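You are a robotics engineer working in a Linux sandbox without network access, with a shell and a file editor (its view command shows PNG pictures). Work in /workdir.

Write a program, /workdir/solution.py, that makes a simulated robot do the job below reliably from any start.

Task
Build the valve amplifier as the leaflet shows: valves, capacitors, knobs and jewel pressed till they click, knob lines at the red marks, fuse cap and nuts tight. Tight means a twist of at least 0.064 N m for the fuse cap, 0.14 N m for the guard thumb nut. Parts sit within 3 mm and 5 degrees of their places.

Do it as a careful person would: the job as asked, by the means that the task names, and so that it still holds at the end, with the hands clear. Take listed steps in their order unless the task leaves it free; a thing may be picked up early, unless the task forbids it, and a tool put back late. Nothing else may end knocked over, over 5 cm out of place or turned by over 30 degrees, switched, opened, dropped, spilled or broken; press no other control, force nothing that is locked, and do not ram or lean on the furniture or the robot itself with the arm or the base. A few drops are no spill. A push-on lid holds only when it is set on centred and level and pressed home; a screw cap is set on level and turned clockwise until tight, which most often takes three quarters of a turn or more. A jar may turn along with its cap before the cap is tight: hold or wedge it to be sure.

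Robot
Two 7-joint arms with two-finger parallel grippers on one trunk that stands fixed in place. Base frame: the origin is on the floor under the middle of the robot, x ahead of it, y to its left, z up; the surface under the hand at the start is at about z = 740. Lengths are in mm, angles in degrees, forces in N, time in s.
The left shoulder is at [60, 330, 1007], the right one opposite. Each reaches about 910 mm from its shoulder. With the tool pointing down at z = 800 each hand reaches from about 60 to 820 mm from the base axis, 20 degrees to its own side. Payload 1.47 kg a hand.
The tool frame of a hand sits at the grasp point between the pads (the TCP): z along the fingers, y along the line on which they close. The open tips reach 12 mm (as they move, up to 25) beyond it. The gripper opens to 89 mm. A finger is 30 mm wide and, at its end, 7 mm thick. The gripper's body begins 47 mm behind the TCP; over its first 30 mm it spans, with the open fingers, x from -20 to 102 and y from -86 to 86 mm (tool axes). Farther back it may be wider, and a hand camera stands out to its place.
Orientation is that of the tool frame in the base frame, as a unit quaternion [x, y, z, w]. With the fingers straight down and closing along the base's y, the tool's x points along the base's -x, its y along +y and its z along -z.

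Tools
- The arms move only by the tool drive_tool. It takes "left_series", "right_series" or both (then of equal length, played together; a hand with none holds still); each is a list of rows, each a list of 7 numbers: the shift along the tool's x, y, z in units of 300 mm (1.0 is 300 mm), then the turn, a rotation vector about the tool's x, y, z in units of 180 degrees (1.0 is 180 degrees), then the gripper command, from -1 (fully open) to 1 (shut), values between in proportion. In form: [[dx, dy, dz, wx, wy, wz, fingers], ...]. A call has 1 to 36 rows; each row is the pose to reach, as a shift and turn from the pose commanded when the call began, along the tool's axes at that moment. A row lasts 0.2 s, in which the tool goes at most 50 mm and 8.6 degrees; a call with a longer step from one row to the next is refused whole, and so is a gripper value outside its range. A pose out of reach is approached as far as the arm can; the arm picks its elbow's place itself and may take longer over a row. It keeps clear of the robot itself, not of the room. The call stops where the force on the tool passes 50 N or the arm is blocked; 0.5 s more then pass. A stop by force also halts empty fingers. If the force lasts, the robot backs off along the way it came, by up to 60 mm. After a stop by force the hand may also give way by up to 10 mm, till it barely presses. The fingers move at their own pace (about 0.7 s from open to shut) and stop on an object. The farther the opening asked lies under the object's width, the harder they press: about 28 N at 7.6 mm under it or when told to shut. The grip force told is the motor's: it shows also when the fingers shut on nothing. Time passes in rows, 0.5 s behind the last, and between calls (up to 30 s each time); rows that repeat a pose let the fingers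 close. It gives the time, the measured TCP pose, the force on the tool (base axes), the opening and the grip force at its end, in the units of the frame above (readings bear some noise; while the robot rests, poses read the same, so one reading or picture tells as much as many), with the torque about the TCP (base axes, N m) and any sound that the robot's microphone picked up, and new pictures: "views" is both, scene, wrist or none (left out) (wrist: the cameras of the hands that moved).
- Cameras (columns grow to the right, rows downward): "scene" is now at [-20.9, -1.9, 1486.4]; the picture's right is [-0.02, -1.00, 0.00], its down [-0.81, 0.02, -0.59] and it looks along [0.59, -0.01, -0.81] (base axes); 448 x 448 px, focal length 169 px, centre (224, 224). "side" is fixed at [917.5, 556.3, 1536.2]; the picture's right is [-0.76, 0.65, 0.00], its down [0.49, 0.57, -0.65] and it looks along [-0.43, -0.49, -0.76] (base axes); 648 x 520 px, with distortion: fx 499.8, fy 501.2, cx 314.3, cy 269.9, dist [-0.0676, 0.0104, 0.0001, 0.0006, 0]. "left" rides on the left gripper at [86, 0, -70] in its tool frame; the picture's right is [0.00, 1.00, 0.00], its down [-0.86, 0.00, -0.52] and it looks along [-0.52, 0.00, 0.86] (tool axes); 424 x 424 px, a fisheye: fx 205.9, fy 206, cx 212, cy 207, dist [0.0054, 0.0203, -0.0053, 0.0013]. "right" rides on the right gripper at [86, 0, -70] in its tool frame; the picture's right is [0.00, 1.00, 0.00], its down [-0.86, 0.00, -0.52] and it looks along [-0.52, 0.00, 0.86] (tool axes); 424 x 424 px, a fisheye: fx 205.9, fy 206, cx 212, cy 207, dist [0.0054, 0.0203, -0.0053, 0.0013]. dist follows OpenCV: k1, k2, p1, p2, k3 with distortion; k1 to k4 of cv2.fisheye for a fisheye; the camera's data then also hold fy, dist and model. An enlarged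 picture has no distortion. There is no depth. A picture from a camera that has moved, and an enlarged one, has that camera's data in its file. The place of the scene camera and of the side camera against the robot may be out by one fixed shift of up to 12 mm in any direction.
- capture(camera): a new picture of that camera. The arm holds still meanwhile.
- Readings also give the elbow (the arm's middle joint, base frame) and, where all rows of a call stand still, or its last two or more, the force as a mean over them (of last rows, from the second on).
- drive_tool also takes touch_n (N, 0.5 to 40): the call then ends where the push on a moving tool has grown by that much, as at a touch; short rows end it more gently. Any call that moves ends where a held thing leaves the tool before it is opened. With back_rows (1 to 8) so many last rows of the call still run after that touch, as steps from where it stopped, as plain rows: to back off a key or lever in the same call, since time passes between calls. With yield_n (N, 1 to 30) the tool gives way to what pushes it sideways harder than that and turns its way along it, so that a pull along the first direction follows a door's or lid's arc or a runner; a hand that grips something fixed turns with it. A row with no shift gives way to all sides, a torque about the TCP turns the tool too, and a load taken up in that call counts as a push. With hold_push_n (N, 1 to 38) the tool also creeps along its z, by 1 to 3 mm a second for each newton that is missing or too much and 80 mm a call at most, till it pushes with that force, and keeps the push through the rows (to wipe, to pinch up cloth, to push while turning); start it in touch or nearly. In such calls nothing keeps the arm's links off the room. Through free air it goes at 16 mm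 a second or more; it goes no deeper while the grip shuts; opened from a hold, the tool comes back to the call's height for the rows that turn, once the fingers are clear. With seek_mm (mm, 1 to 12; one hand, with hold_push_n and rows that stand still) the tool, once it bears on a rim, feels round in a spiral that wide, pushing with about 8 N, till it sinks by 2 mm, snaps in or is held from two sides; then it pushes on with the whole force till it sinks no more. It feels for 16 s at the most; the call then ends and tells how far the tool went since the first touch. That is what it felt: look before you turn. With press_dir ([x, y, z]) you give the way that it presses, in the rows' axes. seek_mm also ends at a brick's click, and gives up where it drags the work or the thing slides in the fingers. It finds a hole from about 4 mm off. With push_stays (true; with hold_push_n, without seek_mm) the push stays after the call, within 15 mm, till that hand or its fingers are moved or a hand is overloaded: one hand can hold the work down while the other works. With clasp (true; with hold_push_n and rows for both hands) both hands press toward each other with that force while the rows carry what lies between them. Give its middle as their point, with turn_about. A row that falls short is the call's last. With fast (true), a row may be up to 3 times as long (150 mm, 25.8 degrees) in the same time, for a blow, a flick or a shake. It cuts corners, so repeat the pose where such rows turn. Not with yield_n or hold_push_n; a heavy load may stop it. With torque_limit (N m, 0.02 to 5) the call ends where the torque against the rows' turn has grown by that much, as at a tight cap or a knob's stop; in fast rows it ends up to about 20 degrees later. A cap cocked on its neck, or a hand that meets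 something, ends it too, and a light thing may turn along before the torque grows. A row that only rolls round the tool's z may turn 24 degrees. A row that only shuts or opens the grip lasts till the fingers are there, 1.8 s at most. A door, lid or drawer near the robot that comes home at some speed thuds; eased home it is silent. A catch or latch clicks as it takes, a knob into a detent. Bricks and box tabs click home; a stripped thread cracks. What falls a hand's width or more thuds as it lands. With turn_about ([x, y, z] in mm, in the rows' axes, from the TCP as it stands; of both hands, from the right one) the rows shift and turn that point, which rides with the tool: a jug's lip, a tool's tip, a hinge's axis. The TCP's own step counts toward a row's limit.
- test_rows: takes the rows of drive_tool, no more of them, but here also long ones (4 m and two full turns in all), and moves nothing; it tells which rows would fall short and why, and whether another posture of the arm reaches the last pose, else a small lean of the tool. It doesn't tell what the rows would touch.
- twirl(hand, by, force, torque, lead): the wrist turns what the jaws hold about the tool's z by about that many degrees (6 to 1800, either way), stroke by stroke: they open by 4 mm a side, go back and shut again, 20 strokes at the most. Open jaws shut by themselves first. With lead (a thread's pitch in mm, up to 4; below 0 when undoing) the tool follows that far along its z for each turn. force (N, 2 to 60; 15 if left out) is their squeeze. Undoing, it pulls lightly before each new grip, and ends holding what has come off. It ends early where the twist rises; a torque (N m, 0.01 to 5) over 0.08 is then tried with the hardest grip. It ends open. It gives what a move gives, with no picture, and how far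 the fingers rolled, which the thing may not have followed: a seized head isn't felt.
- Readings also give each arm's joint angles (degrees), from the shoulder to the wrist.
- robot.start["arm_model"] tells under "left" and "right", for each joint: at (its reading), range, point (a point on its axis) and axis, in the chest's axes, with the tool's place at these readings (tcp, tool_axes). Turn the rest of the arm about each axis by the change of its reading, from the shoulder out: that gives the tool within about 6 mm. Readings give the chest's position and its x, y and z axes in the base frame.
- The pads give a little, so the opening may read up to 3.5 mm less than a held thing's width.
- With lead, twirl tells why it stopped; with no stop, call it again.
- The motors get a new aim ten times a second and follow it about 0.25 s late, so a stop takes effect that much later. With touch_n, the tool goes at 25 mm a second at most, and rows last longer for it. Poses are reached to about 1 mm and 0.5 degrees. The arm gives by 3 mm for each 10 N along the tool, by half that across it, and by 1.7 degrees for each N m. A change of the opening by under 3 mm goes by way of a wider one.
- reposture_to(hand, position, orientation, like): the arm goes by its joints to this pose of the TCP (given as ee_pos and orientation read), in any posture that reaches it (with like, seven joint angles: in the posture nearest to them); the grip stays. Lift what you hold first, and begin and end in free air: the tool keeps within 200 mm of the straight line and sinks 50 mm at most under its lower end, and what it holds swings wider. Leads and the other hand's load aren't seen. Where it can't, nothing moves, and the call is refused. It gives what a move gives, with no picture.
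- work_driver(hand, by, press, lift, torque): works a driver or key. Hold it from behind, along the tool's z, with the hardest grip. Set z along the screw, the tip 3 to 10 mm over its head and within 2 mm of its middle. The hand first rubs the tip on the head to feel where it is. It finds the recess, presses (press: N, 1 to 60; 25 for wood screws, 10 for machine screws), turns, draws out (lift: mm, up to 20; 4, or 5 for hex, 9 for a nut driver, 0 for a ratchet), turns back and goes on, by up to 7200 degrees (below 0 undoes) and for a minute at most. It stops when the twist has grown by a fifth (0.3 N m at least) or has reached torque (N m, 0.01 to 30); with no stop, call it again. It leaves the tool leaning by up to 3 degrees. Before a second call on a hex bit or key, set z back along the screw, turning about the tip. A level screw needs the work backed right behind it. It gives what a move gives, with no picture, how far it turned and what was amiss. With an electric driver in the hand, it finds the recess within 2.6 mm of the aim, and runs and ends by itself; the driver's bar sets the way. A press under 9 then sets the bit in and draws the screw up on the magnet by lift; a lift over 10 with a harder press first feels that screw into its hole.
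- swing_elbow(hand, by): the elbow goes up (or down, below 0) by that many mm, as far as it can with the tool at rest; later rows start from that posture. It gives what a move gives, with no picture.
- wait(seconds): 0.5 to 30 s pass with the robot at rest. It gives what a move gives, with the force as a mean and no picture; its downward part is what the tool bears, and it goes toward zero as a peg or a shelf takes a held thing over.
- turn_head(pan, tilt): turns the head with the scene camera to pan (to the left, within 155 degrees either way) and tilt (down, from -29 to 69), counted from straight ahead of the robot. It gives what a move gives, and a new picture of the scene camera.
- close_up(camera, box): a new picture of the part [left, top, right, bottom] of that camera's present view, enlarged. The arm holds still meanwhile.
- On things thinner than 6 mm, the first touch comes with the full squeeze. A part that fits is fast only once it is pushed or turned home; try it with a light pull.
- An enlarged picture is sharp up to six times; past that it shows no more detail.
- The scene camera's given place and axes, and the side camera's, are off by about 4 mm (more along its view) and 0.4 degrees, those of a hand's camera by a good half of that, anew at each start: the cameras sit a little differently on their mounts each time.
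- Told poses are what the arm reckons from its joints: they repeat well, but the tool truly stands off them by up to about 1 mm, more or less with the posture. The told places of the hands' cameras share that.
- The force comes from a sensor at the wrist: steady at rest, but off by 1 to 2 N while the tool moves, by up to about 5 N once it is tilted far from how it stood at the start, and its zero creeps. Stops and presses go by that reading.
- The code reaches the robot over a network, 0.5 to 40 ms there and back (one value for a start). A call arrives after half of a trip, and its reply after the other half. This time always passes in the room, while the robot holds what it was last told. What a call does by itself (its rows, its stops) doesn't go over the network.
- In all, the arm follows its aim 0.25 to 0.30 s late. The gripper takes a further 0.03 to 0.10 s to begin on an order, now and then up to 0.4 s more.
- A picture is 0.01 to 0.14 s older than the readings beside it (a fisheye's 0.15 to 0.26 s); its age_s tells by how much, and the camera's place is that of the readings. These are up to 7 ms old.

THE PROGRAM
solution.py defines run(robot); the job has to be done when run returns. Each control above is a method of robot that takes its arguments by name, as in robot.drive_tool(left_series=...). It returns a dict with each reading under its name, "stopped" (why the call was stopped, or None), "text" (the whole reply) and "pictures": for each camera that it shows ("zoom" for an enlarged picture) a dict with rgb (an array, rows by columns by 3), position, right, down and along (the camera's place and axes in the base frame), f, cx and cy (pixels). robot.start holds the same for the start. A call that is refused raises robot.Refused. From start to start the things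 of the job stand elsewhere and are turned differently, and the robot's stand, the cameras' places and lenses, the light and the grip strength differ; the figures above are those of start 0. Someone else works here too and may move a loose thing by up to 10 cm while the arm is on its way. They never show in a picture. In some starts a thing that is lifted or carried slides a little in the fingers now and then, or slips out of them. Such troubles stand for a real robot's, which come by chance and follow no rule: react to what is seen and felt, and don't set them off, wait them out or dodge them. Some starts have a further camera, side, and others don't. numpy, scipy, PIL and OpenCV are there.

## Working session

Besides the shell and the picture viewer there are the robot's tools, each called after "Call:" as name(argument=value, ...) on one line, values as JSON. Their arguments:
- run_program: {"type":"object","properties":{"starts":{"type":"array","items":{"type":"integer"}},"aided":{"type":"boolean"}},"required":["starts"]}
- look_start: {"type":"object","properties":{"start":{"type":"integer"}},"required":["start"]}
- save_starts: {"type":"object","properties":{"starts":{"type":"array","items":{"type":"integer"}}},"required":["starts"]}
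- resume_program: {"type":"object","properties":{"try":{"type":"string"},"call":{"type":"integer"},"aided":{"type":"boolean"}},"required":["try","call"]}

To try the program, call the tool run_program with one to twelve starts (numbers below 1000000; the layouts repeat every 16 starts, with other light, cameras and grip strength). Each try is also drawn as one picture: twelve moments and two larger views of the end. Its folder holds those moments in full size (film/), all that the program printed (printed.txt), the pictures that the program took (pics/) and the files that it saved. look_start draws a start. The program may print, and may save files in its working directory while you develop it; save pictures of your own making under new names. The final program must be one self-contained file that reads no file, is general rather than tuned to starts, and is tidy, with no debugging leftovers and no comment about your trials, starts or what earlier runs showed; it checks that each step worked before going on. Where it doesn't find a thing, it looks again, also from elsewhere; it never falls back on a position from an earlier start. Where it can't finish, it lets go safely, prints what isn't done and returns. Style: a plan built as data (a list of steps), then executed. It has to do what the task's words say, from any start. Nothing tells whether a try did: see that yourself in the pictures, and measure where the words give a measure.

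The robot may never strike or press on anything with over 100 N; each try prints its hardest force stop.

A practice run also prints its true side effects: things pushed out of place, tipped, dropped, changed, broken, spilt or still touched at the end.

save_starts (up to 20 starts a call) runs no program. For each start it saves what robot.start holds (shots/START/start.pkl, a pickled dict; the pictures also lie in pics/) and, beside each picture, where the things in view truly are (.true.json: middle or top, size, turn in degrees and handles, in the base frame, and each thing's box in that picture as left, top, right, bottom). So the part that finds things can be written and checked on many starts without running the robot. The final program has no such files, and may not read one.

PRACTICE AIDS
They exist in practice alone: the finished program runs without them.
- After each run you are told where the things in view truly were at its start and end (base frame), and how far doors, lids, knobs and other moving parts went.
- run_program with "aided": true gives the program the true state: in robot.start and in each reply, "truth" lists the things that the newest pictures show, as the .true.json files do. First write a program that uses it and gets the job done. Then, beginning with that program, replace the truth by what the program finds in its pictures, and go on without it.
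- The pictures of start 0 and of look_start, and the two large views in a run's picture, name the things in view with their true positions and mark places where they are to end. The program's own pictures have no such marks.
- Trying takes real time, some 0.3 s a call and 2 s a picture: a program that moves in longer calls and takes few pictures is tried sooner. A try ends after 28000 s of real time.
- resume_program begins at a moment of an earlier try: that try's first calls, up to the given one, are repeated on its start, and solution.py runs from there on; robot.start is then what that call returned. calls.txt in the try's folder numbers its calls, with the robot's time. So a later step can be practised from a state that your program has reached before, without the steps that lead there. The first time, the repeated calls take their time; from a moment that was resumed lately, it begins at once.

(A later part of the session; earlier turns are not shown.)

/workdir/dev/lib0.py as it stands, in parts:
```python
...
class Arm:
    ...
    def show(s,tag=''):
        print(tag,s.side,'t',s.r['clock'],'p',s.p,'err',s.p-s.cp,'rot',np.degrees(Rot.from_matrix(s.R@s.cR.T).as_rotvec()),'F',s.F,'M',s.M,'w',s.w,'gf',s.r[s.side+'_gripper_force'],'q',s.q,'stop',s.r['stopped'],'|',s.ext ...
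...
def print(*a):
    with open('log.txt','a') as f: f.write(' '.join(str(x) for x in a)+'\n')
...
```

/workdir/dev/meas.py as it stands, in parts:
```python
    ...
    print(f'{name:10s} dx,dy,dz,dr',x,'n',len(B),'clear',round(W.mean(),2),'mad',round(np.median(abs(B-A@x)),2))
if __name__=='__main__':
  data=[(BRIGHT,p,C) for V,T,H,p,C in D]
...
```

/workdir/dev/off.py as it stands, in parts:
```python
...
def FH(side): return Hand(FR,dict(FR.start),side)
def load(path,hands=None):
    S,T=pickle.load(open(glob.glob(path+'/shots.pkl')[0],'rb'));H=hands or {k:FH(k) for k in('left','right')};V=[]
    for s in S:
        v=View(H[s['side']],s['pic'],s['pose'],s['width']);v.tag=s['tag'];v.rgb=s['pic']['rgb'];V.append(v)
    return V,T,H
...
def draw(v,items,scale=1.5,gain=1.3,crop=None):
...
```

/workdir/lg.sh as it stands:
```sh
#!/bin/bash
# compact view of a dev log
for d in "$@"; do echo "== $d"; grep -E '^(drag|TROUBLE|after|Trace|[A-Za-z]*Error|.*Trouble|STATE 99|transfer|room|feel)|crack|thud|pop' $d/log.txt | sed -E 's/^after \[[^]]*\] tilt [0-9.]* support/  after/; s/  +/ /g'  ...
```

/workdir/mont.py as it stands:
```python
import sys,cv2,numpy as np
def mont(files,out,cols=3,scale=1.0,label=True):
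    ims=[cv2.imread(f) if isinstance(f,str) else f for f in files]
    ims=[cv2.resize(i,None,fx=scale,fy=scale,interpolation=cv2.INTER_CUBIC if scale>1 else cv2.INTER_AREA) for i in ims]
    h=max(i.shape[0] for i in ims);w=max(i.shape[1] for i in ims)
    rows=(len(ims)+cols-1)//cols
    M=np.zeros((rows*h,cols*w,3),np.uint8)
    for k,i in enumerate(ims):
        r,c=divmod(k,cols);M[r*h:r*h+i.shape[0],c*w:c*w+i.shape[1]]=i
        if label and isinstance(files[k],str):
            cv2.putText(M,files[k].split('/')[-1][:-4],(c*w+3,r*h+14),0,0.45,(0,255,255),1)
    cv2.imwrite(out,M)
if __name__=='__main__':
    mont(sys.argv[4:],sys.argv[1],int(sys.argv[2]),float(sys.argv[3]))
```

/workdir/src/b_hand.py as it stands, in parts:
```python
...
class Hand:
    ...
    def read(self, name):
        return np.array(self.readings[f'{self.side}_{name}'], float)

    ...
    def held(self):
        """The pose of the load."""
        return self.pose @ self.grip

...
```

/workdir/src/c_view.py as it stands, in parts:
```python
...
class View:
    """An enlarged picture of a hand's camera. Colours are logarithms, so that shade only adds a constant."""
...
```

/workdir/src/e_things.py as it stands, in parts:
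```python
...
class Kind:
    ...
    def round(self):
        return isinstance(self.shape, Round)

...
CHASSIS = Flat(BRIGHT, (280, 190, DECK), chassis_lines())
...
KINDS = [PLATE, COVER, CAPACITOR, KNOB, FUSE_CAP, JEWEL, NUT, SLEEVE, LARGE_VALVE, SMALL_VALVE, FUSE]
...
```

```bash
cd /workdir && grep -c crack runs/018_start*/log.txt; for s in 20 27 28; do grep STATE runs/018_start$s/log.txt | tr '\n' ';'; echo; done; ./lg.sh runs/018_start28; grep -h INHAND runs/018_start*/log.txt | head -60
```

```text
runs/018_start17/log.txt:0
runs/018_start20/log.txt:0
runs/018_start27/log.txt:0
runs/018_start28/log.txt:0
STATE -1 call 110 wall 189;STATE 0 call 125 wall 225;STATE 1 call 158 wall 261;STATE 2 call 213 wall 327;STATE 3 call 247 wall 362;STATE 4 call 291 wall 407;STATE 5 call 328 wall 445;
STATE -1 call 110 wall 155;STATE 0 call 127 wall 200;STATE 1 call 163 wall 242;
STATE -1 call 110 wall 198;STATE 0 call 125 wall 234;STATE 1 call 209 wall 340;STATE 2 call 292 wall 439;STATE 3 call 332 wall 478;STATE 4 call 371 wall 515;STATE 5 call 504 wall 689;STATE 6 call 656 wall 947;STATE 7 call 805 wall 1103;STATE 8 call 839 wall 1130;
== runs/018_start28
drag right [568.43 -54.43 825.59] 66 [-60 20 0]
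transfer capacitor right False 8.8 lean 0 90 [ 477.37 -155.68 752.4 ]
transfer capacitor right False 14.3 lean 40 50 [ 516. -477. 740.]
transfer capacitor right True 3.3 lean 0 0 [585.34 -82.02 790. ]
 after 0.64 TRUTH [-76.85 60.27 79. ] foot 51.0 tilt 1 yaw 159
transfer capacitor right False 23.4 lean 30 120 [ 472.36 -169. 752.4 ]
transfer capacitor left False 14.2 lean 40 50 [462. 246. 740.]
transfer capacitor left True 3.3 lean 0 0 [448.7 -6.67 790. ]
 after 0.47 TRUTH [78.24 60.25 78. ] foot 50.0 tilt 1 yaw 116
transfer transformer cover left True 6.0 lean 0 0 [516.55 -43.71 789. ]
 after 0.52 TRUTH [ 0.25 60.96 74. ] foot 49.0 tilt 0 yaw 180
transfer small valve right True 4.4 lean 0 0 [607.56 -12.32 789. ]
 after 0.51 marks 0.76 -0.1 TRUTH [-63.2 -14.19 77. ] foot 49.0 tilt 1 yaw -0
transfer large valve right True 25.6 lean 20 20 [570.9 8.05 789. ]
TROUBLE the large valve does not go home
transfer large valve right True 7.7 lean 0 0 [570.94 8.18 789. ]
TROUBLE the large valve does not go home
transfer large valve right True 9.9 lean 10 10 [570.87 8.03 789. ]
 after 0.61 marks 0.48 -0.0 TRUTH [-21.08 -13.65 86. ] foot 50.0 tilt 1 yaw 3
transfer large valve right False 16.5 lean 10 100 [ 470.89 -123.8 754. ]
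transfer large valve right False 14.2 lean 40 50 [ 516. -477. 740.]
TROUBLE the large valve slipped out of the fingers
transfer large valve right False 14.2 lean 40 50 [ 516. -477. 740.]
TROUBLE the fingers shut to 0.0 mm instead of 28 mm
TROUBLE the large valve is not where it was seen
transfer large valve right False 14.0 lean 40 50 [ 516. -477. 740.]
transfer large valve right True 8.8 lean 0 0 [532.5 29.4 789. ]
 after 0.39 marks 0.77 2.3 TRUTH [ 22.43 -13.62 85. ] foot 49.0 tilt 1 yaw -0
transfer small valve right True 7.6 lean 0 0 [495.86 49.73 789. ]
feel (1, 0) 0.77 [-1.4 -1.3 4.4]
feel (1, 1) 0.58 [-2.9 -1.6 5. ]
feel (0, 1) 0.58 [-2.9 -1.7 5. ]
feel (-1, 1) 0.47 [-1.8 -1.4 5. ]
feel (-1, 0) 0.48 [-0.7 -2.1 4.6]
feel (-1, -1) 0.38 [-0.5 -1.2 5.2]
feel (0, -1) -0.12 [-0.1 0. 4.8]
feel (1, -1) -0.23 [-1.5 -0.3 5.5]
feel (2, -1) -0.43 [-2.7 -0.8 5.7]
feel (2, 0) -0.64 [-4.1 -0.1 6. ]
feel (2, 1) -0.63 [-4.6 -1. 5.7]
feel (1, 2) -0.73 [-4.9 -2.4 6.2]
feel (0, 2) -0.72 [-3.6 -3.7 6.6]
feel (-1, 2) -0.82 [-2.2 -3.1 6.1]
feel (-2, 1) -0.82 [-0.2 -2.3 4.7]
feel (-2, 0) -0.82 [ 1.5 -0.7 4.7]
feel (-2, -1) -0.82 [ 0.8 -1. 6.3]
feel (-1, -2) -0.82 [ 1. -0.1 5.8]
feel (0, -2) -0.92 [0.2 1.1 5.6]
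feel (1, -2) -0.93 [-1.4 0.7 6.1]
TROUBLE the small valve does not go into its seat
transfer small valve right True 7.8 lean 0 0 [496.1 49.92 789. ]
feel (1, 0) -0.59 [-1.3 -0.1 4.1]
feel (1, 1) -0.59 [-1.3 -0.1 4.1]
feel (0, 1) -0.7 [-1.7 -0.6 4.3]
feel (-1, 1) -0.7 [-1.8 -0.5 4.2]
feel (-1, 0) -0.89 [ 0.7 -0.2 4.6]
feel (-1, -1) -0.89 [ 0.8 -0.1 4.7]
feel (0, -1) -0.99 [-0.5 0.4 6.1]
feel (1, -1) -1.19 [-1.8 0.2 6.6]
feel (2, -1) -1.48 [-3.7 -1. 7.6]
TROUBLE the small valve does not go home
 #755 1006.3 r drive 4 p[497.1 47. 862.6] F[-0.9 0.4 -0.3] M[-0.07 -0.1 -0.01] w19.5 q7=-76 heard: pop
transfer small valve right True 8.0 lean 0 0 [495.95 49.84 789. ]
feel (1, 0) -1.4 [-0.7 -0.8 4.2]
feel (1, 1) -1.4 [-0.8 -0.9 4.3]
feel (0, 1) -1.39 [-3. -3.5 5.9]
feel (-1, 1) -1.39 [-1.7 -3.1 4.9]
feel (-1, 0) -1.39 [-0.1 -2.5 4.4]
 after 0.48 marks 0.56 7.9 TRUTH [ 64.92 -13.81 77. ] foot 49.0 tilt 1 yaw -0
transfer fuse left True 3.2 lean 0 0 [492.47 118.14 789. ]
 after 0.27 TRUTH [ 99.7 -69.98 65. ] foot 49.0 tilt 0 yaw 90
transfer fuse cap left True 13.5 lean 0 0 [491.75 118.16 803. ]
room 100 10
TROUBLE the fuse cap does not get tight
 #987 1274.7 l drive 3 p[491.6 117.4 985.8] F[ 0.2 -0.1 -0.9] M[ 0.01 0.01 -0.01] w0.0 q7=75 stopped in row 3 (left hand): the held thing left the too
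Traceback (most recent call last):
<run_path>.Trouble: the fuse cap does not get tight
Traceback (most recent call last):
<run_path>.Trouble: the fuse cap slipped out of the fingers
   INHAND err [-0.15  0.3  -0.4 ] tilt 1 0.4 yaw 
   INHAND err [ 0.43  0.02 -0.41] tilt 0 0.4 yaw 
   INHAND err [ 0.94  0.51 -0.59] tilt 0 0.2 yaw 
   INHAND err [ 0.96  0.18 -2.49] tilt 91 89.7 yaw -179.9
   INHAND err [ 0.72  0.   -1.42] tilt 1 0.3 yaw 168.8
   INHAND err [ 2.21 -1.94 -0.08] tilt 0 0.1 yaw -1.5
   INHAND err [ 0.53  1.62 -0.5 ] tilt 0 0.2 yaw 1.0
   INHAND err [0.3  1.6  0.36] tilt 0 0.3 yaw -1.0
   INHAND err [0.77 2.28 0.45] tilt 0 0.1 yaw 0.3
   INHAND err [ 0.35 -0.31 -0.3 ] tilt 1 0.0 yaw 
   INHAND err [ 0.68  0.56 -0.39] tilt 0 0.3 yaw 
   INHAND err [ 0.22  0.25 -0.46] tilt 1 0.4 yaw 
   INHAND err [-0.27 -0.12 -0.74] tilt 0 0.4 yaw 
   INHAND err [-1.25  0.07 -0.01] tilt 0 0.5 yaw 
   INHAND err [ 0.98 -0.27 -0.5 ] tilt 0 0.0 yaw 
   INHAND err [0.89 1.82 0.4 ] tilt 0 0.2 yaw -8.2
   INHAND err [ 1.41 -1.77  0.23] tilt 0 0.1 yaw 1.6
   INHAND err [-0.01 -0.34 -0.18] tilt 0 0.3 yaw 
   INHAND err [-4.22 -0.13  3.99] tilt 0 0.2 yaw 
   INHAND err [-5.6  -0.67  3.99] tilt 8 0.7 yaw 
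   INHAND err [1.9  0.13 0.19] tilt 90 90.5 yaw 
   INHAND err [ 0.32  0.62 -0.72] tilt 0 0.1 yaw 
   INHAND err [-0.97 -0.41  0.39] tilt 1 0.3 yaw 
   INHAND err [ 1.35 -0.03  0.61] tilt 90 90.7 yaw 
   INHAND err [ 0.38 -0.5   0.44] tilt 0 0.5 yaw 
   INHAND err [0.66 0.14 0.2 ] tilt 1 0.2 yaw 
   INHAND err [ 1.05 -0.2   0.3 ] tilt 0 0.4 yaw 
   INHAND err [ 2.12  1.45 -0.19] tilt 0 0.1 yaw -0.4
   INHAND err [0.55 1.98 0.26] tilt 0 0.2 yaw -12.8
   INHAND err [0.3  1.37 0.06] tilt 1 0.4 yaw -22.6
   INHAND err [ 0.96 -2.05 -0.01] tilt 0 0.2 yaw 173.9
   INHAND err [-0.69 -1.76  0.27] tilt 1 0.3 yaw 169.8
   INHAND err [ 0.46 -1.11  0.22] tilt 0 0.2 yaw 3.3
   INHAND err [ 0.61 -1.12 -0.61] tilt 90 89.8 yaw -178.4
   INHAND err [-0.38 -2.33 -0.01] tilt 0 0.6 yaw -93.0
   INHAND err [1.78 0.81 0.09] tilt 0 0.1 yaw 0.5
   INHAND err [2.53 0.63 2.96] tilt 0 0.3 yaw 5.6
   INHAND err [0.97 1.06 2.08] tilt 1 0.5 yaw -1.3
   INHAND err [0.31 1.55 2.69] tilt 0 0.3 yaw -1.8
   INHAND err [-0.89  0.51  2.76] tilt 0 0.2 yaw -1.8
   INHAND err [ 1.35  1.03 -0.19] tilt 0 0.3 yaw -0.8
   INHAND err [ 0.03  0.55 -0.49] tilt 1 0.2 yaw 
   INHAND err [ 0.84  0.7  -0.98] tilt 2 0.0 yaw 
```

```bash
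cd /workdir && awk '/^STATE 4 /{f=1} /^STATE 7 /{f=0} f' runs/018_start28/log.txt | grep -v -E '^   (#|sink)|^feel' | cut -c1-190; grep -n picture runs/018_start28/log.txt | awk -F'#' '{print $2}' | awk '$1>370 && $1<660 {printf "%s ", $1}'
```

```text
STATE 4 call 371 wall 515
STEP large valve (-22, -12, 49.0) 476.9
confirm large valve [-0.23  0.48  0.01] support 0.6 [ 801.8  -123.22  740.09]
confirm large valve [ 0.53 -0.26  0.05] support 0.62 [ 802.33 -123.48  740.14]
marks 0.43 0.9
transfer large valve right True 25.6 lean 20 20 [570.9    8.05 789.  ]
confirm large valve [-0.08 -0.06  0.08] support 0.62 [ 802.25 -123.53  740.22]
chassis [ 0.13 -0.19 -0.  ] 0.02 support 0.89
load [-1.21  0.01 -0.05] [  4.56   0.11 -12.38] support 0.3 marks 0.01
   INHAND err [0.55 1.98 0.26] tilt 0 0.2 yaw -12.8
chassis [-0.09  0.35  0.  ] -0.06 support 0.84
aligned [-0.42 -0.52 -0.26] [-0.36  0.16  0.14]
entered [-0.96 -0.23  4.25]
TROUBLE the large valve does not go home
load [ 0.37  0.06 -0.64] [  3.62   0.76 -10.01] support 0.53 marks 0.05
   INHAND err [0.3  1.37 0.06] tilt 1 0.4 yaw -22.6
STEP large valve (-22, -12, 49.0) 540.6
confirm large valve [ 0.06 -0.15  0.01] support 0.61 [ 449.37 -153.29  740.01]
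confirm large valve [ 0.41 -0.16  0.05] support 0.61 [ 449.78 -153.45  740.06]
marks 0.18 148.3
transfer large valve right True 7.7 lean 0 0 [570.94   8.18 789.  ]
confirm large valve [0.16 0.01 0.08] support 0.63 [ 449.94 -153.44  740.15]
chassis [ 0.21 -0.25 -0.  ] 0.09 support 0.91
load [-0.62 -0.14 -0.03] [  0.03  -0.13 -15.  ] support 0.52 marks 0.0
   INHAND err [ 0.96 -2.05 -0.01] tilt 0 0.2 yaw 173.9
chassis [-0.28  0.08  0.  ] -0.06 support 0.86
aligned [ 0.14 -0.06  0.38] [-0.18 -0.15  0.06]
entered [ 1.06 -1.16  4.67]
TROUBLE the large valve does not go home
load [-0.05 -0.05 -0.17] [ 0.01 -0.11 -4.63] support 0.55 marks 0.33
   INHAND err [-0.69 -1.76  0.27] tilt 1 0.3 yaw 169.8
STEP large valve (-22, -12, 49.0) 598.2
confirm large valve [0.05 0.   0.01] support 0.64 [ 449.74 -152.71  740.01]
confirm large valve [0.25 0.32 0.05] support 0.63 [ 449.99 -152.38  740.06]
marks 0.48 171.0
transfer large valve right True 9.9 lean 10 10 [570.87   8.03 789.  ]
confirm large valve [-0.01 -0.02  0.07] support 0.63 [ 449.99 -152.4   740.13]
chassis [ 0.08 -0.02 -0.  ] 0.01 support 0.9
load [-0.8  -0.07 -0.05] [-0.84  0.13  5.  ] support 0.42 marks 0.12
   INHAND err [ 0.46 -1.11  0.22] tilt 0 0.2 yaw 3.3
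chassis [0.06 0.08 0.  ] 0.05 support 0.73
aligned [ 0.45  0.4  -0.07] [ 0.23 -0.14 -0.4 ]
entered [0.12 0.6  0.98]
seated [-0.02  0.66  0.95] [ 0.55 -0.92 -0.59] ['heard: snap']
after [ 0.18 -0.05  5.05] tilt 0.3 support 0.61 marks 0.48 -0.0 TRUTH [-21.08 -13.65  86.  ] foot 50.0 tilt 1 yaw 3
STATE 5 call 504 wall 689
STEP large valve (22, -12, 49.0) 644.2
confirm large valve [-0.16  0.38 -0.  ] support 0.55 [ 784.73 -290.99  753.55]
confirm large valve [-0.21  0.3  -0.01] support 0.57 [ 784.52 -290.68  753.54]
transfer large valve right False 16.5 lean 10 100 [ 470.89 -123.8   754.  ]
confirm large valve [-0.09 -0.15  0.02] support 0.56 [ 784.43 -290.83  753.56]
load [-0.36  0.01 -0.29] [ 0.    0.18 -0.  ] support 0.55 marks 0
   INHAND err [ 0.61 -1.12 -0.61] tilt 90 89.8 yaw -178.4
STEP large valve (22, -12, 49.0) 684.9
confirm large valve [-0.31 -1.1  -0.01] support 0.72 [ 470.83 -124.83  753.99]
confirm large valve [ 0.52  0.6  -0.07] support 0.65 [ 471.35 -124.23  753.91]
transfer large valve right False 14.2 lean 40 50 [ 516. -477.  740.]
confirm large valve [-0.05  0.04 -0.07] support 0.65 [ 471.3  -124.19  753.84]
TROUBLE the large valve slipped out of the fingers
STEP large valve (22, -12, 49.0) 716.8
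found large valve 0.66 [ 453.38 -153.92  753.52] lying
confirm large valve [-0.11 -0.18 -0.  ] support 0.73 [ 474.3  -125.01  753.52]
confirm large valve [ 0.42  0.18 -0.01] support 0.66 [ 474.73 -124.83  753.51]
transfer large valve right False 14.2 lean 40 50 [ 516. -477.  740.]
confirm large valve [ 0.01  0.01 -0.02] support 0.47 [ 474.74 -124.82  753.49]
TROUBLE the fingers shut to 0.0 mm instead of 28 mm
STEP large valve (22, -12, 49.0) 772.9
confirm large valve [-44.49 -59.24   0.  ] support 0.0 [ 430.25 -184.05  753.49]
TROUBLE the large valve is not where it was seen
STEP large valve (22, -12, 49.0) 781.0
found large valve 0.67 [ 373.36 -175.97  753.51] lying
confirm large valve [ 0.32 -0.41 -0.01] support 0.72 [ 392.7  -145.92  753.5 ]
confirm large valve [ 0.19  0.23 -0.04] support 0.69 [ 392.89 -145.7   753.46]
transfer large valve right False 14.0 lean 40 50 [ 516. -477.  740.]
confirm large valve [-0.12  0.01  0.01] support 0.67 [ 392.77 -145.68  753.47]
load [-0.29  0.01 -0.53] [11.44  0.36 -9.65] support 0.42 marks 0.0
   INHAND err [-0.38 -2.33 -0.01] tilt 0 0.6 yaw -93.0
STEP large valve (22, -12, 49.0) 841.9
confirm large valve [-0.08  0.1   0.02] support 0.66 [ 516.23 -476.92  740.02]
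confirm large valve [-0.19 -0.39  0.04] support 0.62 [ 516.03 -477.31  740.06]
marks 0.93 -92.6
transfer large valve right True 8.8 lean 0 0 [532.5  29.4 789. ]
confirm large valve [ 0.04 -0.29  0.07] support 0.58 [ 516.07 -477.6   740.13]
chassis [ 0.08  0.24 -0.  ] 0.04 support 0.9
load [-0.32  0.05 -0.05] [-0.01  0.05  0.28] support 0.44 marks 0.77
   INHAND err [1.78 0.81 0.09] tilt 0 0.1 yaw 0.5
chassis [ 0.01 -0.28  0.  ] -0.08 support 0.83
aligned [-0.07 -0.49  0.07] [ 0.05 -0.01 -0.02]
entered [ 0.34 -0.46  0.37]
seated [ 0.57 -0.06  0.38] [ 0.34 -0.44 -0.13] ['heard: snap']
after [ 0.22 -0.49  2.96] tilt 0.8 support 0.39 marks 0.77 2.3 TRUTH [ 22.43 -13.62  85.  ] foot 49.0 tilt 1 yaw -0
STATE 6 call 656 wall 947
STEP small valve (64, -12, 49.0) 886.8
confirm small valve [ 0.44 -1.39  0.  ] support 0.43 [ 651.58 -279.75  746.05]
confirm small valve [-0.1  -0.22  0.03] support 0.42 [ 651.48 -279.97  746.07]
marks 0.64 -1.0
transfer small valve right True 7.6 lean 0 0 [495.86  49.73 789.  ]
confirm small valve [-0.06  0.16  0.05] support 0.47 [ 651.42 -279.81  746.12]
chassis [ 0.04  0.44 -0.  ] 0.01 support 0.88
load [-1.74 -0.04 -0.04] [ 0.   -0.04  3.48] support 0.32 marks 0.38
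   INHAND err [2.53 0.63 2.96] tilt 0 0.3 yaw 5.6
chassis [ 0.2  -0.24  0.  ] -0.0 support 0.74
aligned [ 0.43 -0.49  0.37] [-0.31 -0.27 -0.13]
TROUBLE the small valve does not go into its seat
load [1.16 0.07 1.48] [ 0.02 -0.4  -7.02] support 0.46 marks 0.81
   INHAND err [0.97 1.06 2.08] tilt 1 0.5 yaw -1.3
STEP small valve (64, -12, 49.0) 960.1
confirm small valve [-1.34 -0.43  0.01] support 0.64 [ 448.61 -150.67  740.01]
confirm small valve [1.1  0.03 0.05] support 0.58 [ 449.71 -150.64  740.07]
marks 0.87 0.2
transfer small valve right True 7.8 lean 0 0 [496.1   49.92 789.  ]
confirm small valve [-0.06  0.09  0.07] support 0.59 [ 449.65 -150.55  740.13]
chassis [-0.25 -0.05 -0.  ] 0.02 support 0.88
load [ 0.86 -0.01  0.05] [ 0.01 -0.08 -3.37] support 0.21 marks 0.83
   INHAND err [0.31 1.55 2.69] tilt 0 0.3 yaw -1.8
chassis [0.14 0.   0.  ] 0.02 support 0.79
aligned [-0.47  0.48  0.61] [ 0.28 -0.11  0.04]
entered [-1.25 -0.62  2.89]
TROUBLE the small valve does not go home
load [-0.06  0.02  0.24] [ 0.   -0.21 -0.07] support 0.5 marks 0.92
   INHAND err [-0.89  0.51  2.76] tilt 0 0.2 yaw -1.8
STEP small valve (64, -12, 49.0) 1018.3
confirm small valve [-1.65 -0.59  0.01] support 0.62 [ 448.4  -150.41  740.01]
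confirm small valve [0.64 0.56 0.03] support 0.63 [ 449.03 -149.85  740.05]
marks 1.07 -1.5
transfer small valve right True 8.0 lean 0 0 [495.95  49.84 789.  ]
confirm small valve [-0.04 -0.15  0.06] support 0.61 [ 448.99 -150.    740.1 ]
chassis [ 0.11 -0.02  0.  ] 0.01 support 0.87
load [-0.55  0.06 -0.  ] [-0.02 -0.01 -0.7 ] support 0.44 marks 0.75
   INHAND err [ 1.35  1.03 -0.19] tilt 0 0.3 yaw -0.8
chassis [-0.11  0.17 -0.  ] 0.02 support 0.79
aligned [0.44 0.1  0.4 ] [-0.29 -0.29  0.34]
entered [ 0.76 -0.26  0.7 ]
seated [ 0.6  -0.53  0.71] [ 0.06 -0.62  0.34] ['heard: snap']
after [ 0.19 -0.27  6.2 ] tilt 0.6 support 0.48 marks 0.56 7.9 TRUTH [ 64.92 -13.81  77.  ] foot 49.0 tilt 1 yaw -0
371 375 378 382 390 392 414 421 424 428 436 438 462 469 472 476 484 486 504 508 511 515 524 532 535 539 548 549 552 553 556 557 560 561 564 567 571 580 583 584 587 588 591 592 595 596 599 602 606 615 623 626 630 638 640 656 
```

```bash
cd /workdir && cat dev/off.py && cat > dev/t10.py <<'EOF'
import sys,glob,pickle
exec(open('dev/off.py').read().split('#CUT')[0]) if False else None
import numpy as np
np.set_printoptions(precision=1,suppress=True,linewidth=200)
N=['guard plate','transformer cover','capacitor','knob','fuse cap','jewel','thumb nut','sleeve','large valve','small valve','fuse']
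for d in sys.argv[1:]:
    print(d)
    for f in sorted(glob.glob(d+'/shots/*.pkl')):
        s=pickle.load(open(f,'rb'))
        if not s['load'] or not s['truth']: continue
        k,g=s['load'];held=s['pose']@g
        ts=[t for t in s['truth'] if t['name'].endswith(N[k])]
        if not ts: continue
        t=min(ts,key=lambda t:np.linalg.norm(np.array(t['centre'])-held[:3,3]))
        c=np.linalg.inv(s['pose'])@np.append(t['centre'],1)
        e=np.linalg.inv(held)@np.append(t['centre'],1)
        print(f[-8:-4],N[k],'tool',c[:3],'in believed part frame',e[:3],'world dev',(np.array(t['centre'])-held[:3,3]),'tilt',t['tilt'],'w',s['width'],'lean',round(np.degrees(np.arccos(-s['pose'][2,2]))))
EOF
python3 dev/t10.py runs/018_start28 runs/018_start27
```

```text
import pickle,glob,numpy as np,cv2,sys,time,os
sys.path.insert(0,'/workdir');os.chdir('/workdir')
from mont import mont
np.set_printoptions(precision=2,suppress=True,linewidth=200)
LOG=[]
def log(*a): LOG.append(' '.join(str(x) for x in a))
for f in sorted(glob.glob('src/[a-h]_*.py')): exec(compile(open(f).read(),f,'exec'))
class FR: start=pickle.load(open('shots/0/start.pkl','rb'))
def FH(side): return Hand(FR,dict(FR.start),side)
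def load(path,hands=None):
    S,T=pickle.load(open(glob.glob(path+'/shots.pkl')[0],'rb'));H=hands or {k:FH(k) for k in('left','right')};V=[]
    for s in S:
        v=View(H[s['side']],s['pic'],s['pose'],s['width']);v.tag=s['tag'];v.rgb=s['pic']['rgb'];V.append(v)
    return V,T,H
def tpose(t): return standing(t['centre'][0],t['centre'][1],t['foot_top_z'][0],t['yaw'])
def draw(v,items,scale=1.5,gain=1.3,crop=None):
    im=cv2.resize(np.clip(v.rgb[:,:,::-1]*gain,0,255).astype(np.uint8),None,fx=scale,fy=scale,interpolation=cv2.INTER_CUBIC)
    for shape,pose in items:
        P=edges_seen(shape,pose,v)[0]
        if not len(P): continue
        U=v.project(P)
        for u,ok in zip(U,v.shows(U)): cv2.circle(im,(int((u[0]+.5)*scale),int((u[1]+.5)*scale)),1,(0,255,0) if ok else (0,0,255),-1)
    if crop:
        u=(v.project(apply(pose,UP*shape.size[2]/2))+.5)*scale;im=cv2.getRectSubPix(im,(crop,crop),tuple(u))
    return im
def calib(V,T,H,tag='chassis'):
    ch=[t for t in T if 'chassis' in t['name']][0];C=[v for v in V if v.tag==tag]
    p=fit(CHASSIS,tpose(ch),C,(20,20,0,0,0,5),(6,6,4,3,2,1.5,1,1),hands=list(H.values()));return p,C
def bench(n):
    c,tr,P,bare,cl=pickle.load(open(f'v/bench{n}.pkl','rb'));B=Bench.__new__(Bench)
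    B.chassis,B.trays,B.parts,B.bare,B.clutter,B.rejected=c,tr,[Part(KINDS[k],p) for k,p in P],bare,cl,[];return B
runs/018_start28
0144 capacitor tool [-10.    0.1  22.8] in believed part frame [-0.1  0.1 28.8] world dev [-28.6   2.9  -0.3] tilt 90 w 24.9 lean 0
0172 capacitor tool [ 0.1  0.6 26.7] in believed part frame [ 0.3 -0.6 27.6] world dev [-0.3  0.6 27.6] tilt 0 w 24.9 lean 50
0191 capacitor tool [-1.1  0.  11.8] in believed part frame [ 0.1 -0.5 27.3] world dev [-0.6  0.3 27.3] tilt 1 w 24.9 lean 0
0193 capacitor tool [-1.5 -0.4 11.9] in believed part frame [-0.1 -1.  27.2] world dev [-0.8  0.4 27.2] tilt 1 w 24.9 lean 0
0229 capacitor tool [-3.3 -0.1 22.5] in believed part frame [-0.1  0.1 28.6] world dev [-23.3  16.6   0.2] tilt 90 w 24.3 lean 30
0255 capacitor tool [ 1.  -0.6 28.3] in believed part frame [ 0.8 -0.6 27.2] world dev [ 0.5 -0.8 27.2] tilt 0 w 24.9 lean 50
0274 capacitor tool [-0.4  0.4 12.7] in believed part frame [ 0.2 -0.6 27.3] world dev [-0.6  0.2 27.3] tilt 1 w 24.9 lean 0
0276 capacitor tool [ 0.1  0.  12.7] in believed part frame [ 0.  -0.1 27.3] world dev [-0.1 -0.  27.3] tilt 1 w 24.9 lean 0
0307 transformer cover tool [ 0.4  0.3 17.2] in believed part frame [-0.4  0.3 25.4] world dev [ 0.2 -0.4 25.4] tilt 0 w 57.9 lean 0
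0309 transformer cover tool [ 0.2 -0.3 17.9] in believed part frame [-0.2 -0.3 24.7] world dev [ 0.3 -0.  24.7] tilt 0 w 57.9 lean 0
0352 small valve tool [ 1.3  1.6 18.9] in believed part frame [ 2.   0.2 27.7] world dev [ 0.8  1.8 27.7] tilt 0 w 19.5 lean 0
0354 small valve tool [ 1.6  1.4 19. ] in believed part frame [ 2.   0.6 27.6] world dev [ 0.5  2.  27.6] tilt 0 w 19.5 lean 0
0390 large valve tool [-0.1  2.2 10.4] in believed part frame [ 2.3 -0.2 35.8] world dev [ 1.4  1.9 35.8] tilt 0 w 26.7 lean 20
0392 large valve tool [-0.   2.  10.8] in believed part frame [ 2.1 -0.  35.5] world dev [ 0.9  1.8 35.5] tilt 0 w 26.7 lean 20
0414 large valve tool [-0.3  1.4  9.8] in believed part frame [ 1.4  0.1 36.7] world dev [ 0.7 -1.2 36.7] tilt 1 w 26.7 lean 20
0436 large valve tool [ 0.9 -1.9 12.2] in believed part frame [-1.9  0.4 35.5] world dev [-1.2 -1.5 35.6] tilt 1 w 26.4 lean 1
0438 large valve tool [ 0.9 -2.2 11.8] in believed part frame [-2.2  0.3 36. ] world dev [-1.3 -1.8 36. ] tilt 0 w 26.4 lean 0
0462 large valve tool [-0.8 -1.9 11.9] in believed part frame [-1.9 -0.2 35.8] world dev [-1.4  1.2 35.8] tilt 1 w 26.4 lean 1
0484 large valve tool [ 0.1 -1.9 10.4] in believed part frame [ 1.9  0.2 35.8] world dev [ 0.8  1.8 35.8] tilt 0 w 26.7 lean 10
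0486 large valve tool [-0.2 -1.2 10.4] in believed part frame [ 1.2  0.4 35.7] world dev [ 0.2  1.1 35.7] tilt 0 w 26.7 lean 10
0524 large valve tool [-1.3 -1.1 17.2] in believed part frame [-1.   1.1 36. ] world dev [-20.  -29.9   1. ] tilt 90 w 26.4 lean 10
0615 large valve tool [-4.2 -2.3 28.2] in believed part frame [ 1.1 -2.3 35.8] world dev [ 0.1  2.6 35.8] tilt 0 w 26.4 lean 50
0638 large valve tool [ 0.5  1.1 10.8] in believed part frame [ 1.5  0.4 35.4] world dev [ 0.4  1.5 35.4] tilt 0 w 26.7 lean 0
0640 large valve tool [ 0.8  0.9 10.3] in believed part frame [ 1.5  0.8 35.9] world dev [-0.   1.7 35.9] tilt 0 w 26.7 lean 0
0675 small valve tool [ 0.8  0.6 22.3] in believed part frame [ 1.   0.5 23.8] world dev [ 0.   1.1 23.8] tilt 0 w 19.5 lean 0
0677 small valve tool [ 0.7  0.6 21.6] in believed part frame [ 0.9  0.4 24.5] world dev [ 0.1  0.9 24.5] tilt 0 w 19.5 lean 0
0711 small valve tool [ 0.5  1.1 22.2] in believed part frame [ 2.1  1.6 23.8] world dev [ 2.6 -0.  23.8] tilt 1 w 19.5 lean 0
0733 small valve tool [ 1.9  0.8 20.9] in believed part frame [ 1.2  0.4 24.9] world dev [ 0.3  1.2 24.9] tilt 0 w 19.5 lean 0/workdir/dev/t10.py:17: RuntimeWarning: invalid value encountered in arccos
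  print(f[-8:-4],N[k],'tool',c[:3],'in believed part frame',e[:3],'world dev',(np.array(t['centre'])-held[:3,3]),'tilt',t['tilt'],'w',s['width'],'lean',round(np.degrees(np.arccos(-s['pose'][2,2]))))
Traceback (most recent call last):
  File "/workdir/dev/t10.py", line 17, in <module>
    print(f[-8:-4],N[k],'tool',c[:3],'in believed part frame',e[:3],'world dev',(np.array(t['centre'])-held[:3,3]),'tilt',t['tilt'],'w',s['width'],'lean',round(np.degrees(np.arccos(-s['pose'][2,2]))))
                                                                                                                                                          ~~~~~^^^^^^^^^^^^^^^^^^^^^^^^^^^^^^^^^^^^^^^^
ValueError: cannot convert float NaN to integer
```

```bash
cd /workdir && sed -n '/#535 /,/#572 /p' runs/018_start28/log.txt | cut -c1-200
```

```text
   #535 picture
confirm large valve [ 0.52  0.6  -0.07] support 0.65 [ 471.35 -124.23  753.91]
transfer large valve right False 14.2 lean 40 50 [ 516. -477.  740.]
   #536 707.4 r repos   p[ 439.3 -170.7  959.6] F[-1.6  0.8  1.3] M[-0.24 -0.05 -0.17] w38.1 q7=96 
   #537 708.4 r drive 2  p[ 438.1 -170.9  959.5] F[-1.6  0.7  1.5] M[-0.25 -0.03 -0.16] w38.1 q7=95 
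   #538 710.1 r drive 6  p[ 422.  -193.1  806.1] F[-1.6  0.6  1.2] M[-0.21 -0.04 -0.16] w38.4 q7=43 
   #539 picture
confirm large valve [-0.05  0.04 -0.07] support 0.65 [ 471.3  -124.19  753.84]
   #540 711.0 r drive 1  p[ 423.  -191.7  806.6] F[-1.9  0.9  1.4] M[-0.25 -0.07 -0.19] w38.4 q7=43 
   #541 713.5 r drive 10 {'touch_n': 8} p[ 438.7 -171.   774.2] F[-1.8  0.8  1.7] M[-0.27 -0.05 -0.18] w38.1 q7=33 
   #542 714.7 r drive 2  p[ 438.6 -171.   774.2] F[-1.8  0.9  1.4] M[-0.26 -0.04 -0.18] w26.4 q7=33 
   #543 716.1 r drive 4  p[ 439.  -170.6  799.6] F[-1.5  0.8  1.3] M[-0.24 -0.02 -0.15] w0.0 q7=41 
TROUBLE the large valve slipped out of the fingers
   #544 716.8 r drive 4  p[ 439.5 -171.1  800.6] F[-1.7  0.5  0.9] M[-0.18 -0.08 -0.16] w0.0 q7=42 stopped in row 1 (right hand): the held thing left the tool; the commanded pose is now the meas
STEP large valve (22, -12, 49.0) 716.8
   #545 718.2 r drive 4  p[ 439.1 -170.8  958.6] F[-1.4  1.   1.5] M[-0.28 -0.01 -0.16] w0.0 q7=96 
   #546 720.6 r repos   p[ 340.7 -300.3 1054. ] F[-0.5  0.7  0.4] M[-0.12 -0.01 -0.02] w0.0 q7=8 
   #547 721.6 r drive 2  p[ 340.7 -300.2 1053.2] F[-0.6  0.5  0.8] M[-0.1  -0.02 -0.02] w0.0 q7=8 
   #548 picture
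   #549 picture
   #550 723.5 r repos   p[ 341.  -100.1 1054.1] F[-0.2  0.5  0.7] M[-0.09  0.04 -0.02] w0.0 q7=55 
   #551 724.5 r drive 2  p[ 339.8 -100.3 1053.3] F[-0.4  0.5  0.5] M[-0.09  0.    0.  ] w0.0 q7=55 
   #552 picture
   #553 picture
   #554 726.8 r repos   p[ 524.7 -100.2 1054.3] F[-0.8  0.5  0.3] M[-0.1  -0.06 -0.02] w0.0 q7=31 
   #555 728.5 r drive 2  p[ 525.7 -100.1 1053.3] F[-0.3  0.6  0.2] M[-0.1   0.01 -0.02] w0.0 q7=32 
   #556 picture
   #557 picture
   #558 730.0 r repos   p[ 525.2 -301.1 1054.2] F[-0.2  0.9  0.4] M[-0.15  0.02 -0.03] w0.0 q7=9 
   #559 730.9 r drive 2  p[ 526.1 -298.8 1053.3] F[-0.6  0.7  0.2] M[-0.11 -0.05 -0.02] w0.0 q7=9 
   #560 picture
   #561 picture
found large valve 0.66 [ 453.38 -153.92  753.52] lying
   #562 745.8 r repos   p[ 441.2 -171.1  959.8] F[-1.1  1.   0.9] M[-0.22 -0.02 -0.15] w0.0 q7=97 
   #563 746.7 r drive 2  p[ 440.7 -171.2  959.5] F[-1.9  0.7  0.9] M[-0.2  -0.1  -0.17] w38.1 q7=96 
   #564 picture
confirm large valve [-0.11 -0.18 -0.  ] support 0.73 [ 474.3  -125.01  753.52]
   #565 753.7 r repos   p[ 441.8 -136.1  954.9] F[-0.3  0.4  0.6] M[-0.08  0.   -0.02] w38.1 q7=-97 
   #566 754.6 r drive 2  p[ 441.6 -136.1  954.9] F[-0.5  0.6  0.5] M[-0.11 -0.03 -0.01] w38.1 q7=-97 
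   #567 picture
confirm large valve [ 0.42  0.18 -0.01] support 0.66 [ 474.73 -124.83  753.51]
transfer large valve right False 14.2 lean 40 50 [ 516. -477.  740.]
   #568 761.5 r repos   p[ 441.9 -171.4  959.4] F[-1.5  0.8  1.1] M[-0.22 -0.04 -0.15] w38.1 q7=95 
   #569 762.4 r drive 2  p[ 440.9 -171.3  959.6] F[-1.7  0.5  1.4] M[-0.2  -0.05 -0.16] w38.1 q7=96 
   #570 764.2 r drive 6  p[ 425.8 -192.   805.2] F[-1.8  0.7  1.2] M[-0.22 -0.08 -0.17] w38.1 q7=43 
   #571 picture
confirm large valve [ 0.01  0.01 -0.02] support 0.47 [ 474.74 -124.82  753.49]
   #572 765.1 r drive 1  p[ 425.7 -192.8  805.9] F[-1.5  0.9  1.5] M[-0.26 -0.02 -0.15] w38.1 q7=43 
```

```bash
cd /workdir && sed -n '/#572 /,/#581 /p' runs/018_start28/log.txt | cut -c1-200; cat > dev/show.py <<'EOF'
import sys,pickle,cv2,numpy as np
sys.path.insert(0,'/workdir')
exec(open('/workdir/dev/off.py').read())
def shot(d,n):
    s=pickle.load(open(f'{d}/shots/{int(n):04d}.pkl','rb'));h=FH(s['side']);h.camera=s['camera']
    v=View(h,s['pic'],s['pose'],s['width']);v.rgb=s['pic']['rgb'];v.s=s;return v
if __name__=='__main__':
    d=sys.argv[1];ims=[];plain='-p' in sys.argv
    for n in [a for a in sys.argv[2:] if a!='-p']:
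        v=shot(d,n);s=v.s
        items=[] if plain else [(KINDS[k].shape,p) for k,p,se in s['parts'] if not (s['load'] and False)]+([(CHASSIS,s['chassis'])] if s['chassis'] is not None else [])
        if s['load'] and not plain: items.append((KINDS[s['load'][0]].shape,s['pose']@s['load'][1]))
        im=draw(v,items,scale=1.0);im=cv2.resize(im,(500,500));cv2.putText(im,n,(5,20),0,.7,(255,255,0),2);ims.append(im)
    c=min(len(ims),3);ims+=[0*ims[0]]*(-len(ims)%c)
    cv2.imwrite('v/show.png',np.vstack([np.hstack(ims[i:i+c]) for i in range(0,len(ims),c)]))
EOF
python3 dev/show.py runs/018_start28 539 571 580 -p; sed -i 's/np.arccos(-s\[.pose.\]\[2,2\])/np.arccos(min(1,-s["pose"][2,2]))/' dev/t10.py;  python3 dev/t10.py runs/018_start28 | tail -12;  python3 dev/t10.py runs/018_start27
```

```text
   #572 765.1 r drive 1  p[ 425.7 -192.8  805.9] F[-1.5  0.9  1.5] M[-0.26 -0.02 -0.15] w38.1 q7=43 
   #573 767.6 r drive 10 {'touch_n': 8} p[ 441.9 -171.4  773.9] F[-1.9  0.6  1.4] M[-0.22 -0.07 -0.17] w38.1 q7=33 
   #574 769.0 r drive 2  p[ 441.9 -171.3  774. ] F[-1.5  0.4  1.4] M[-0.19 -0.03 -0.14] w0.0 q7=33 
   #575 770.4 r drive 2  p[ 441.9 -171.3  774. ] F[-1.5  0.5  1.5] M[-0.2  -0.02 -0.13] w38.1 q7=33 
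   #576 771.5 r drive 3  p[ 426.6 -192.7  806.2] F[-1.9  1.1  1.1] M[-0.24 -0.09 -0.19] w38.1 q7=43 
TROUBLE the fingers shut to 0.0 mm instead of 28 mm
   #577 772.9 r drive 4  p[ 425.7 -194.3  958.8] F[-1.2  0.8  0.9] M[-0.22 -0.01 -0.12] w38.1 q7=95 
STEP large valve (22, -12, 49.0) 772.9
   #578 780.1 r repos   p[ 448.  -162.   959.5] F[-1.5  0.7  1.1] M[-0.2  -0.05 -0.14] w38.1 q7=-83 
   #579 781.0 r drive 2  p[ 448.  -162.3  959.4] F[-1.6  0.8  1.2] M[-0.23 -0.06 -0.16] w38.1 q7=-83 
   #580 picture
confirm large valve [-44.49 -59.24   0.  ] support 0.0 [ 430.25 -184.05  753.49]
TROUBLE the large valve is not where it was seen
STEP large valve (22, -12, 49.0) 781.0
   #581 783.7 r repos   p[ 340.8 -300.4 1053.6] F[-0.8  0.5  0.3] M[-0.1  -0.06 -0.01] w38.1 q7=7 
0675 small valve tool [ 0.8  0.6 22.3] in believed part frame [ 1.   0.5 23.8] world dev [ 0.   1.1 23.8] tilt 0 w 19.5 lean 0
0677 small valve tool [ 0.7  0.6 21.6] in believed part frame [ 0.9  0.4 24.5] world dev [ 0.1  0.9 24.5] tilt 0 w 19.5 lean 0
0711 small valve tool [ 0.5  1.1 22.2] in believed part frame [ 2.1  1.6 23.8] world dev [ 2.6 -0.  23.8] tilt 1 w 19.5 lean 0
0733 small valve tool [ 1.9  0.8 20.9] in believed part frame [ 1.2  0.4 24.9] world dev [ 0.3  1.2 24.9] tilt 0 w 19.5 lean 0
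0735 small valve tool [ 2.2  1.6 21.1] in believed part frame [ 2.   0.3 24.7] world dev [ 0.7  2.  24.7] tilt 0 w 19.5 lean 0
0760 small valve tool [ 1.1  0.5 21.4] in believed part frame [-0.  -1.  24.4] world dev [-0.5 -0.8 24.4] tilt 0 w 19.5 lean 0
0782 small valve tool [ 1.8  1.1 19.4] in believed part frame [ 1.9  1.1 26.9] world dev [ 0.1  2.1 26.9] tilt 0 w 19.5 lean 0
0784 small valve tool [ 0.7  1.1 18.7] in believed part frame [ 1.3  0.1 27.6] world dev [ 0.4  1.3 27.6] tilt 0 w 19.5 lean 0
0822 fuse tool [ 0.6  0.7 31. ] in believed part frame [ 0.7 -0.2 15.7] world dev [ 0.5 -0.6 15.7] tilt 0 w 6.0 lean 0
0824 fuse tool [ 0.5  0.5 30.2] in believed part frame [ 0.5 -0.2 16.5] world dev [ 0.3 -0.4 16.5] tilt 1 w 6.0 lean 0
0854 fuse cap tool [ 0.  -0.  22.3] in believed part frame [ 0.2  0.  11.1] world dev [ 0.2  0.1 11.1] tilt 2 w 20.7 lean 0
0856 fuse cap tool [ 0.2  0.7 21.5] in believed part frame [ 0.3 -0.7 11.9] world dev [ 0.3 -0.6 11.9] tilt 2 w 20.7 lean 0
runs/018_start27
0143 capacitor tool [-0.2 -0.1 12.3] in believed part frame [ 0.1 -0.1 27.2] world dev [ 0.2 -0.  27.2] tilt 1 w 24.8 lean 0
0145 capacitor tool [-0.1 -0.3 11.8] in believed part frame [ 0.4 -0.1 27.7] world dev [ 0.3  0.4 27.7] tilt 0 w 24.8 lean 0
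0197 capacitor tool [-2.8  0.3 17.3] in believed part frame [-0.5 -0.3 22.3] world dev [-0.4 -0.4 22.3] tilt 0 w 24.4 lean 20
0199 capacitor tool [-2.2 -0.1 16.8] in believed part frame [-0.2  0.1 23. ] world dev [-0.4  0.1 23. ] tilt 0 w 24.4 lean 20
0235 capacitor tool [-3.4 -0.6 16.4] in believed part frame [-3.8  0.6 22.2] world dev [-3.6 -0.9 22.2] tilt 8 w 24.8 lean 20
```

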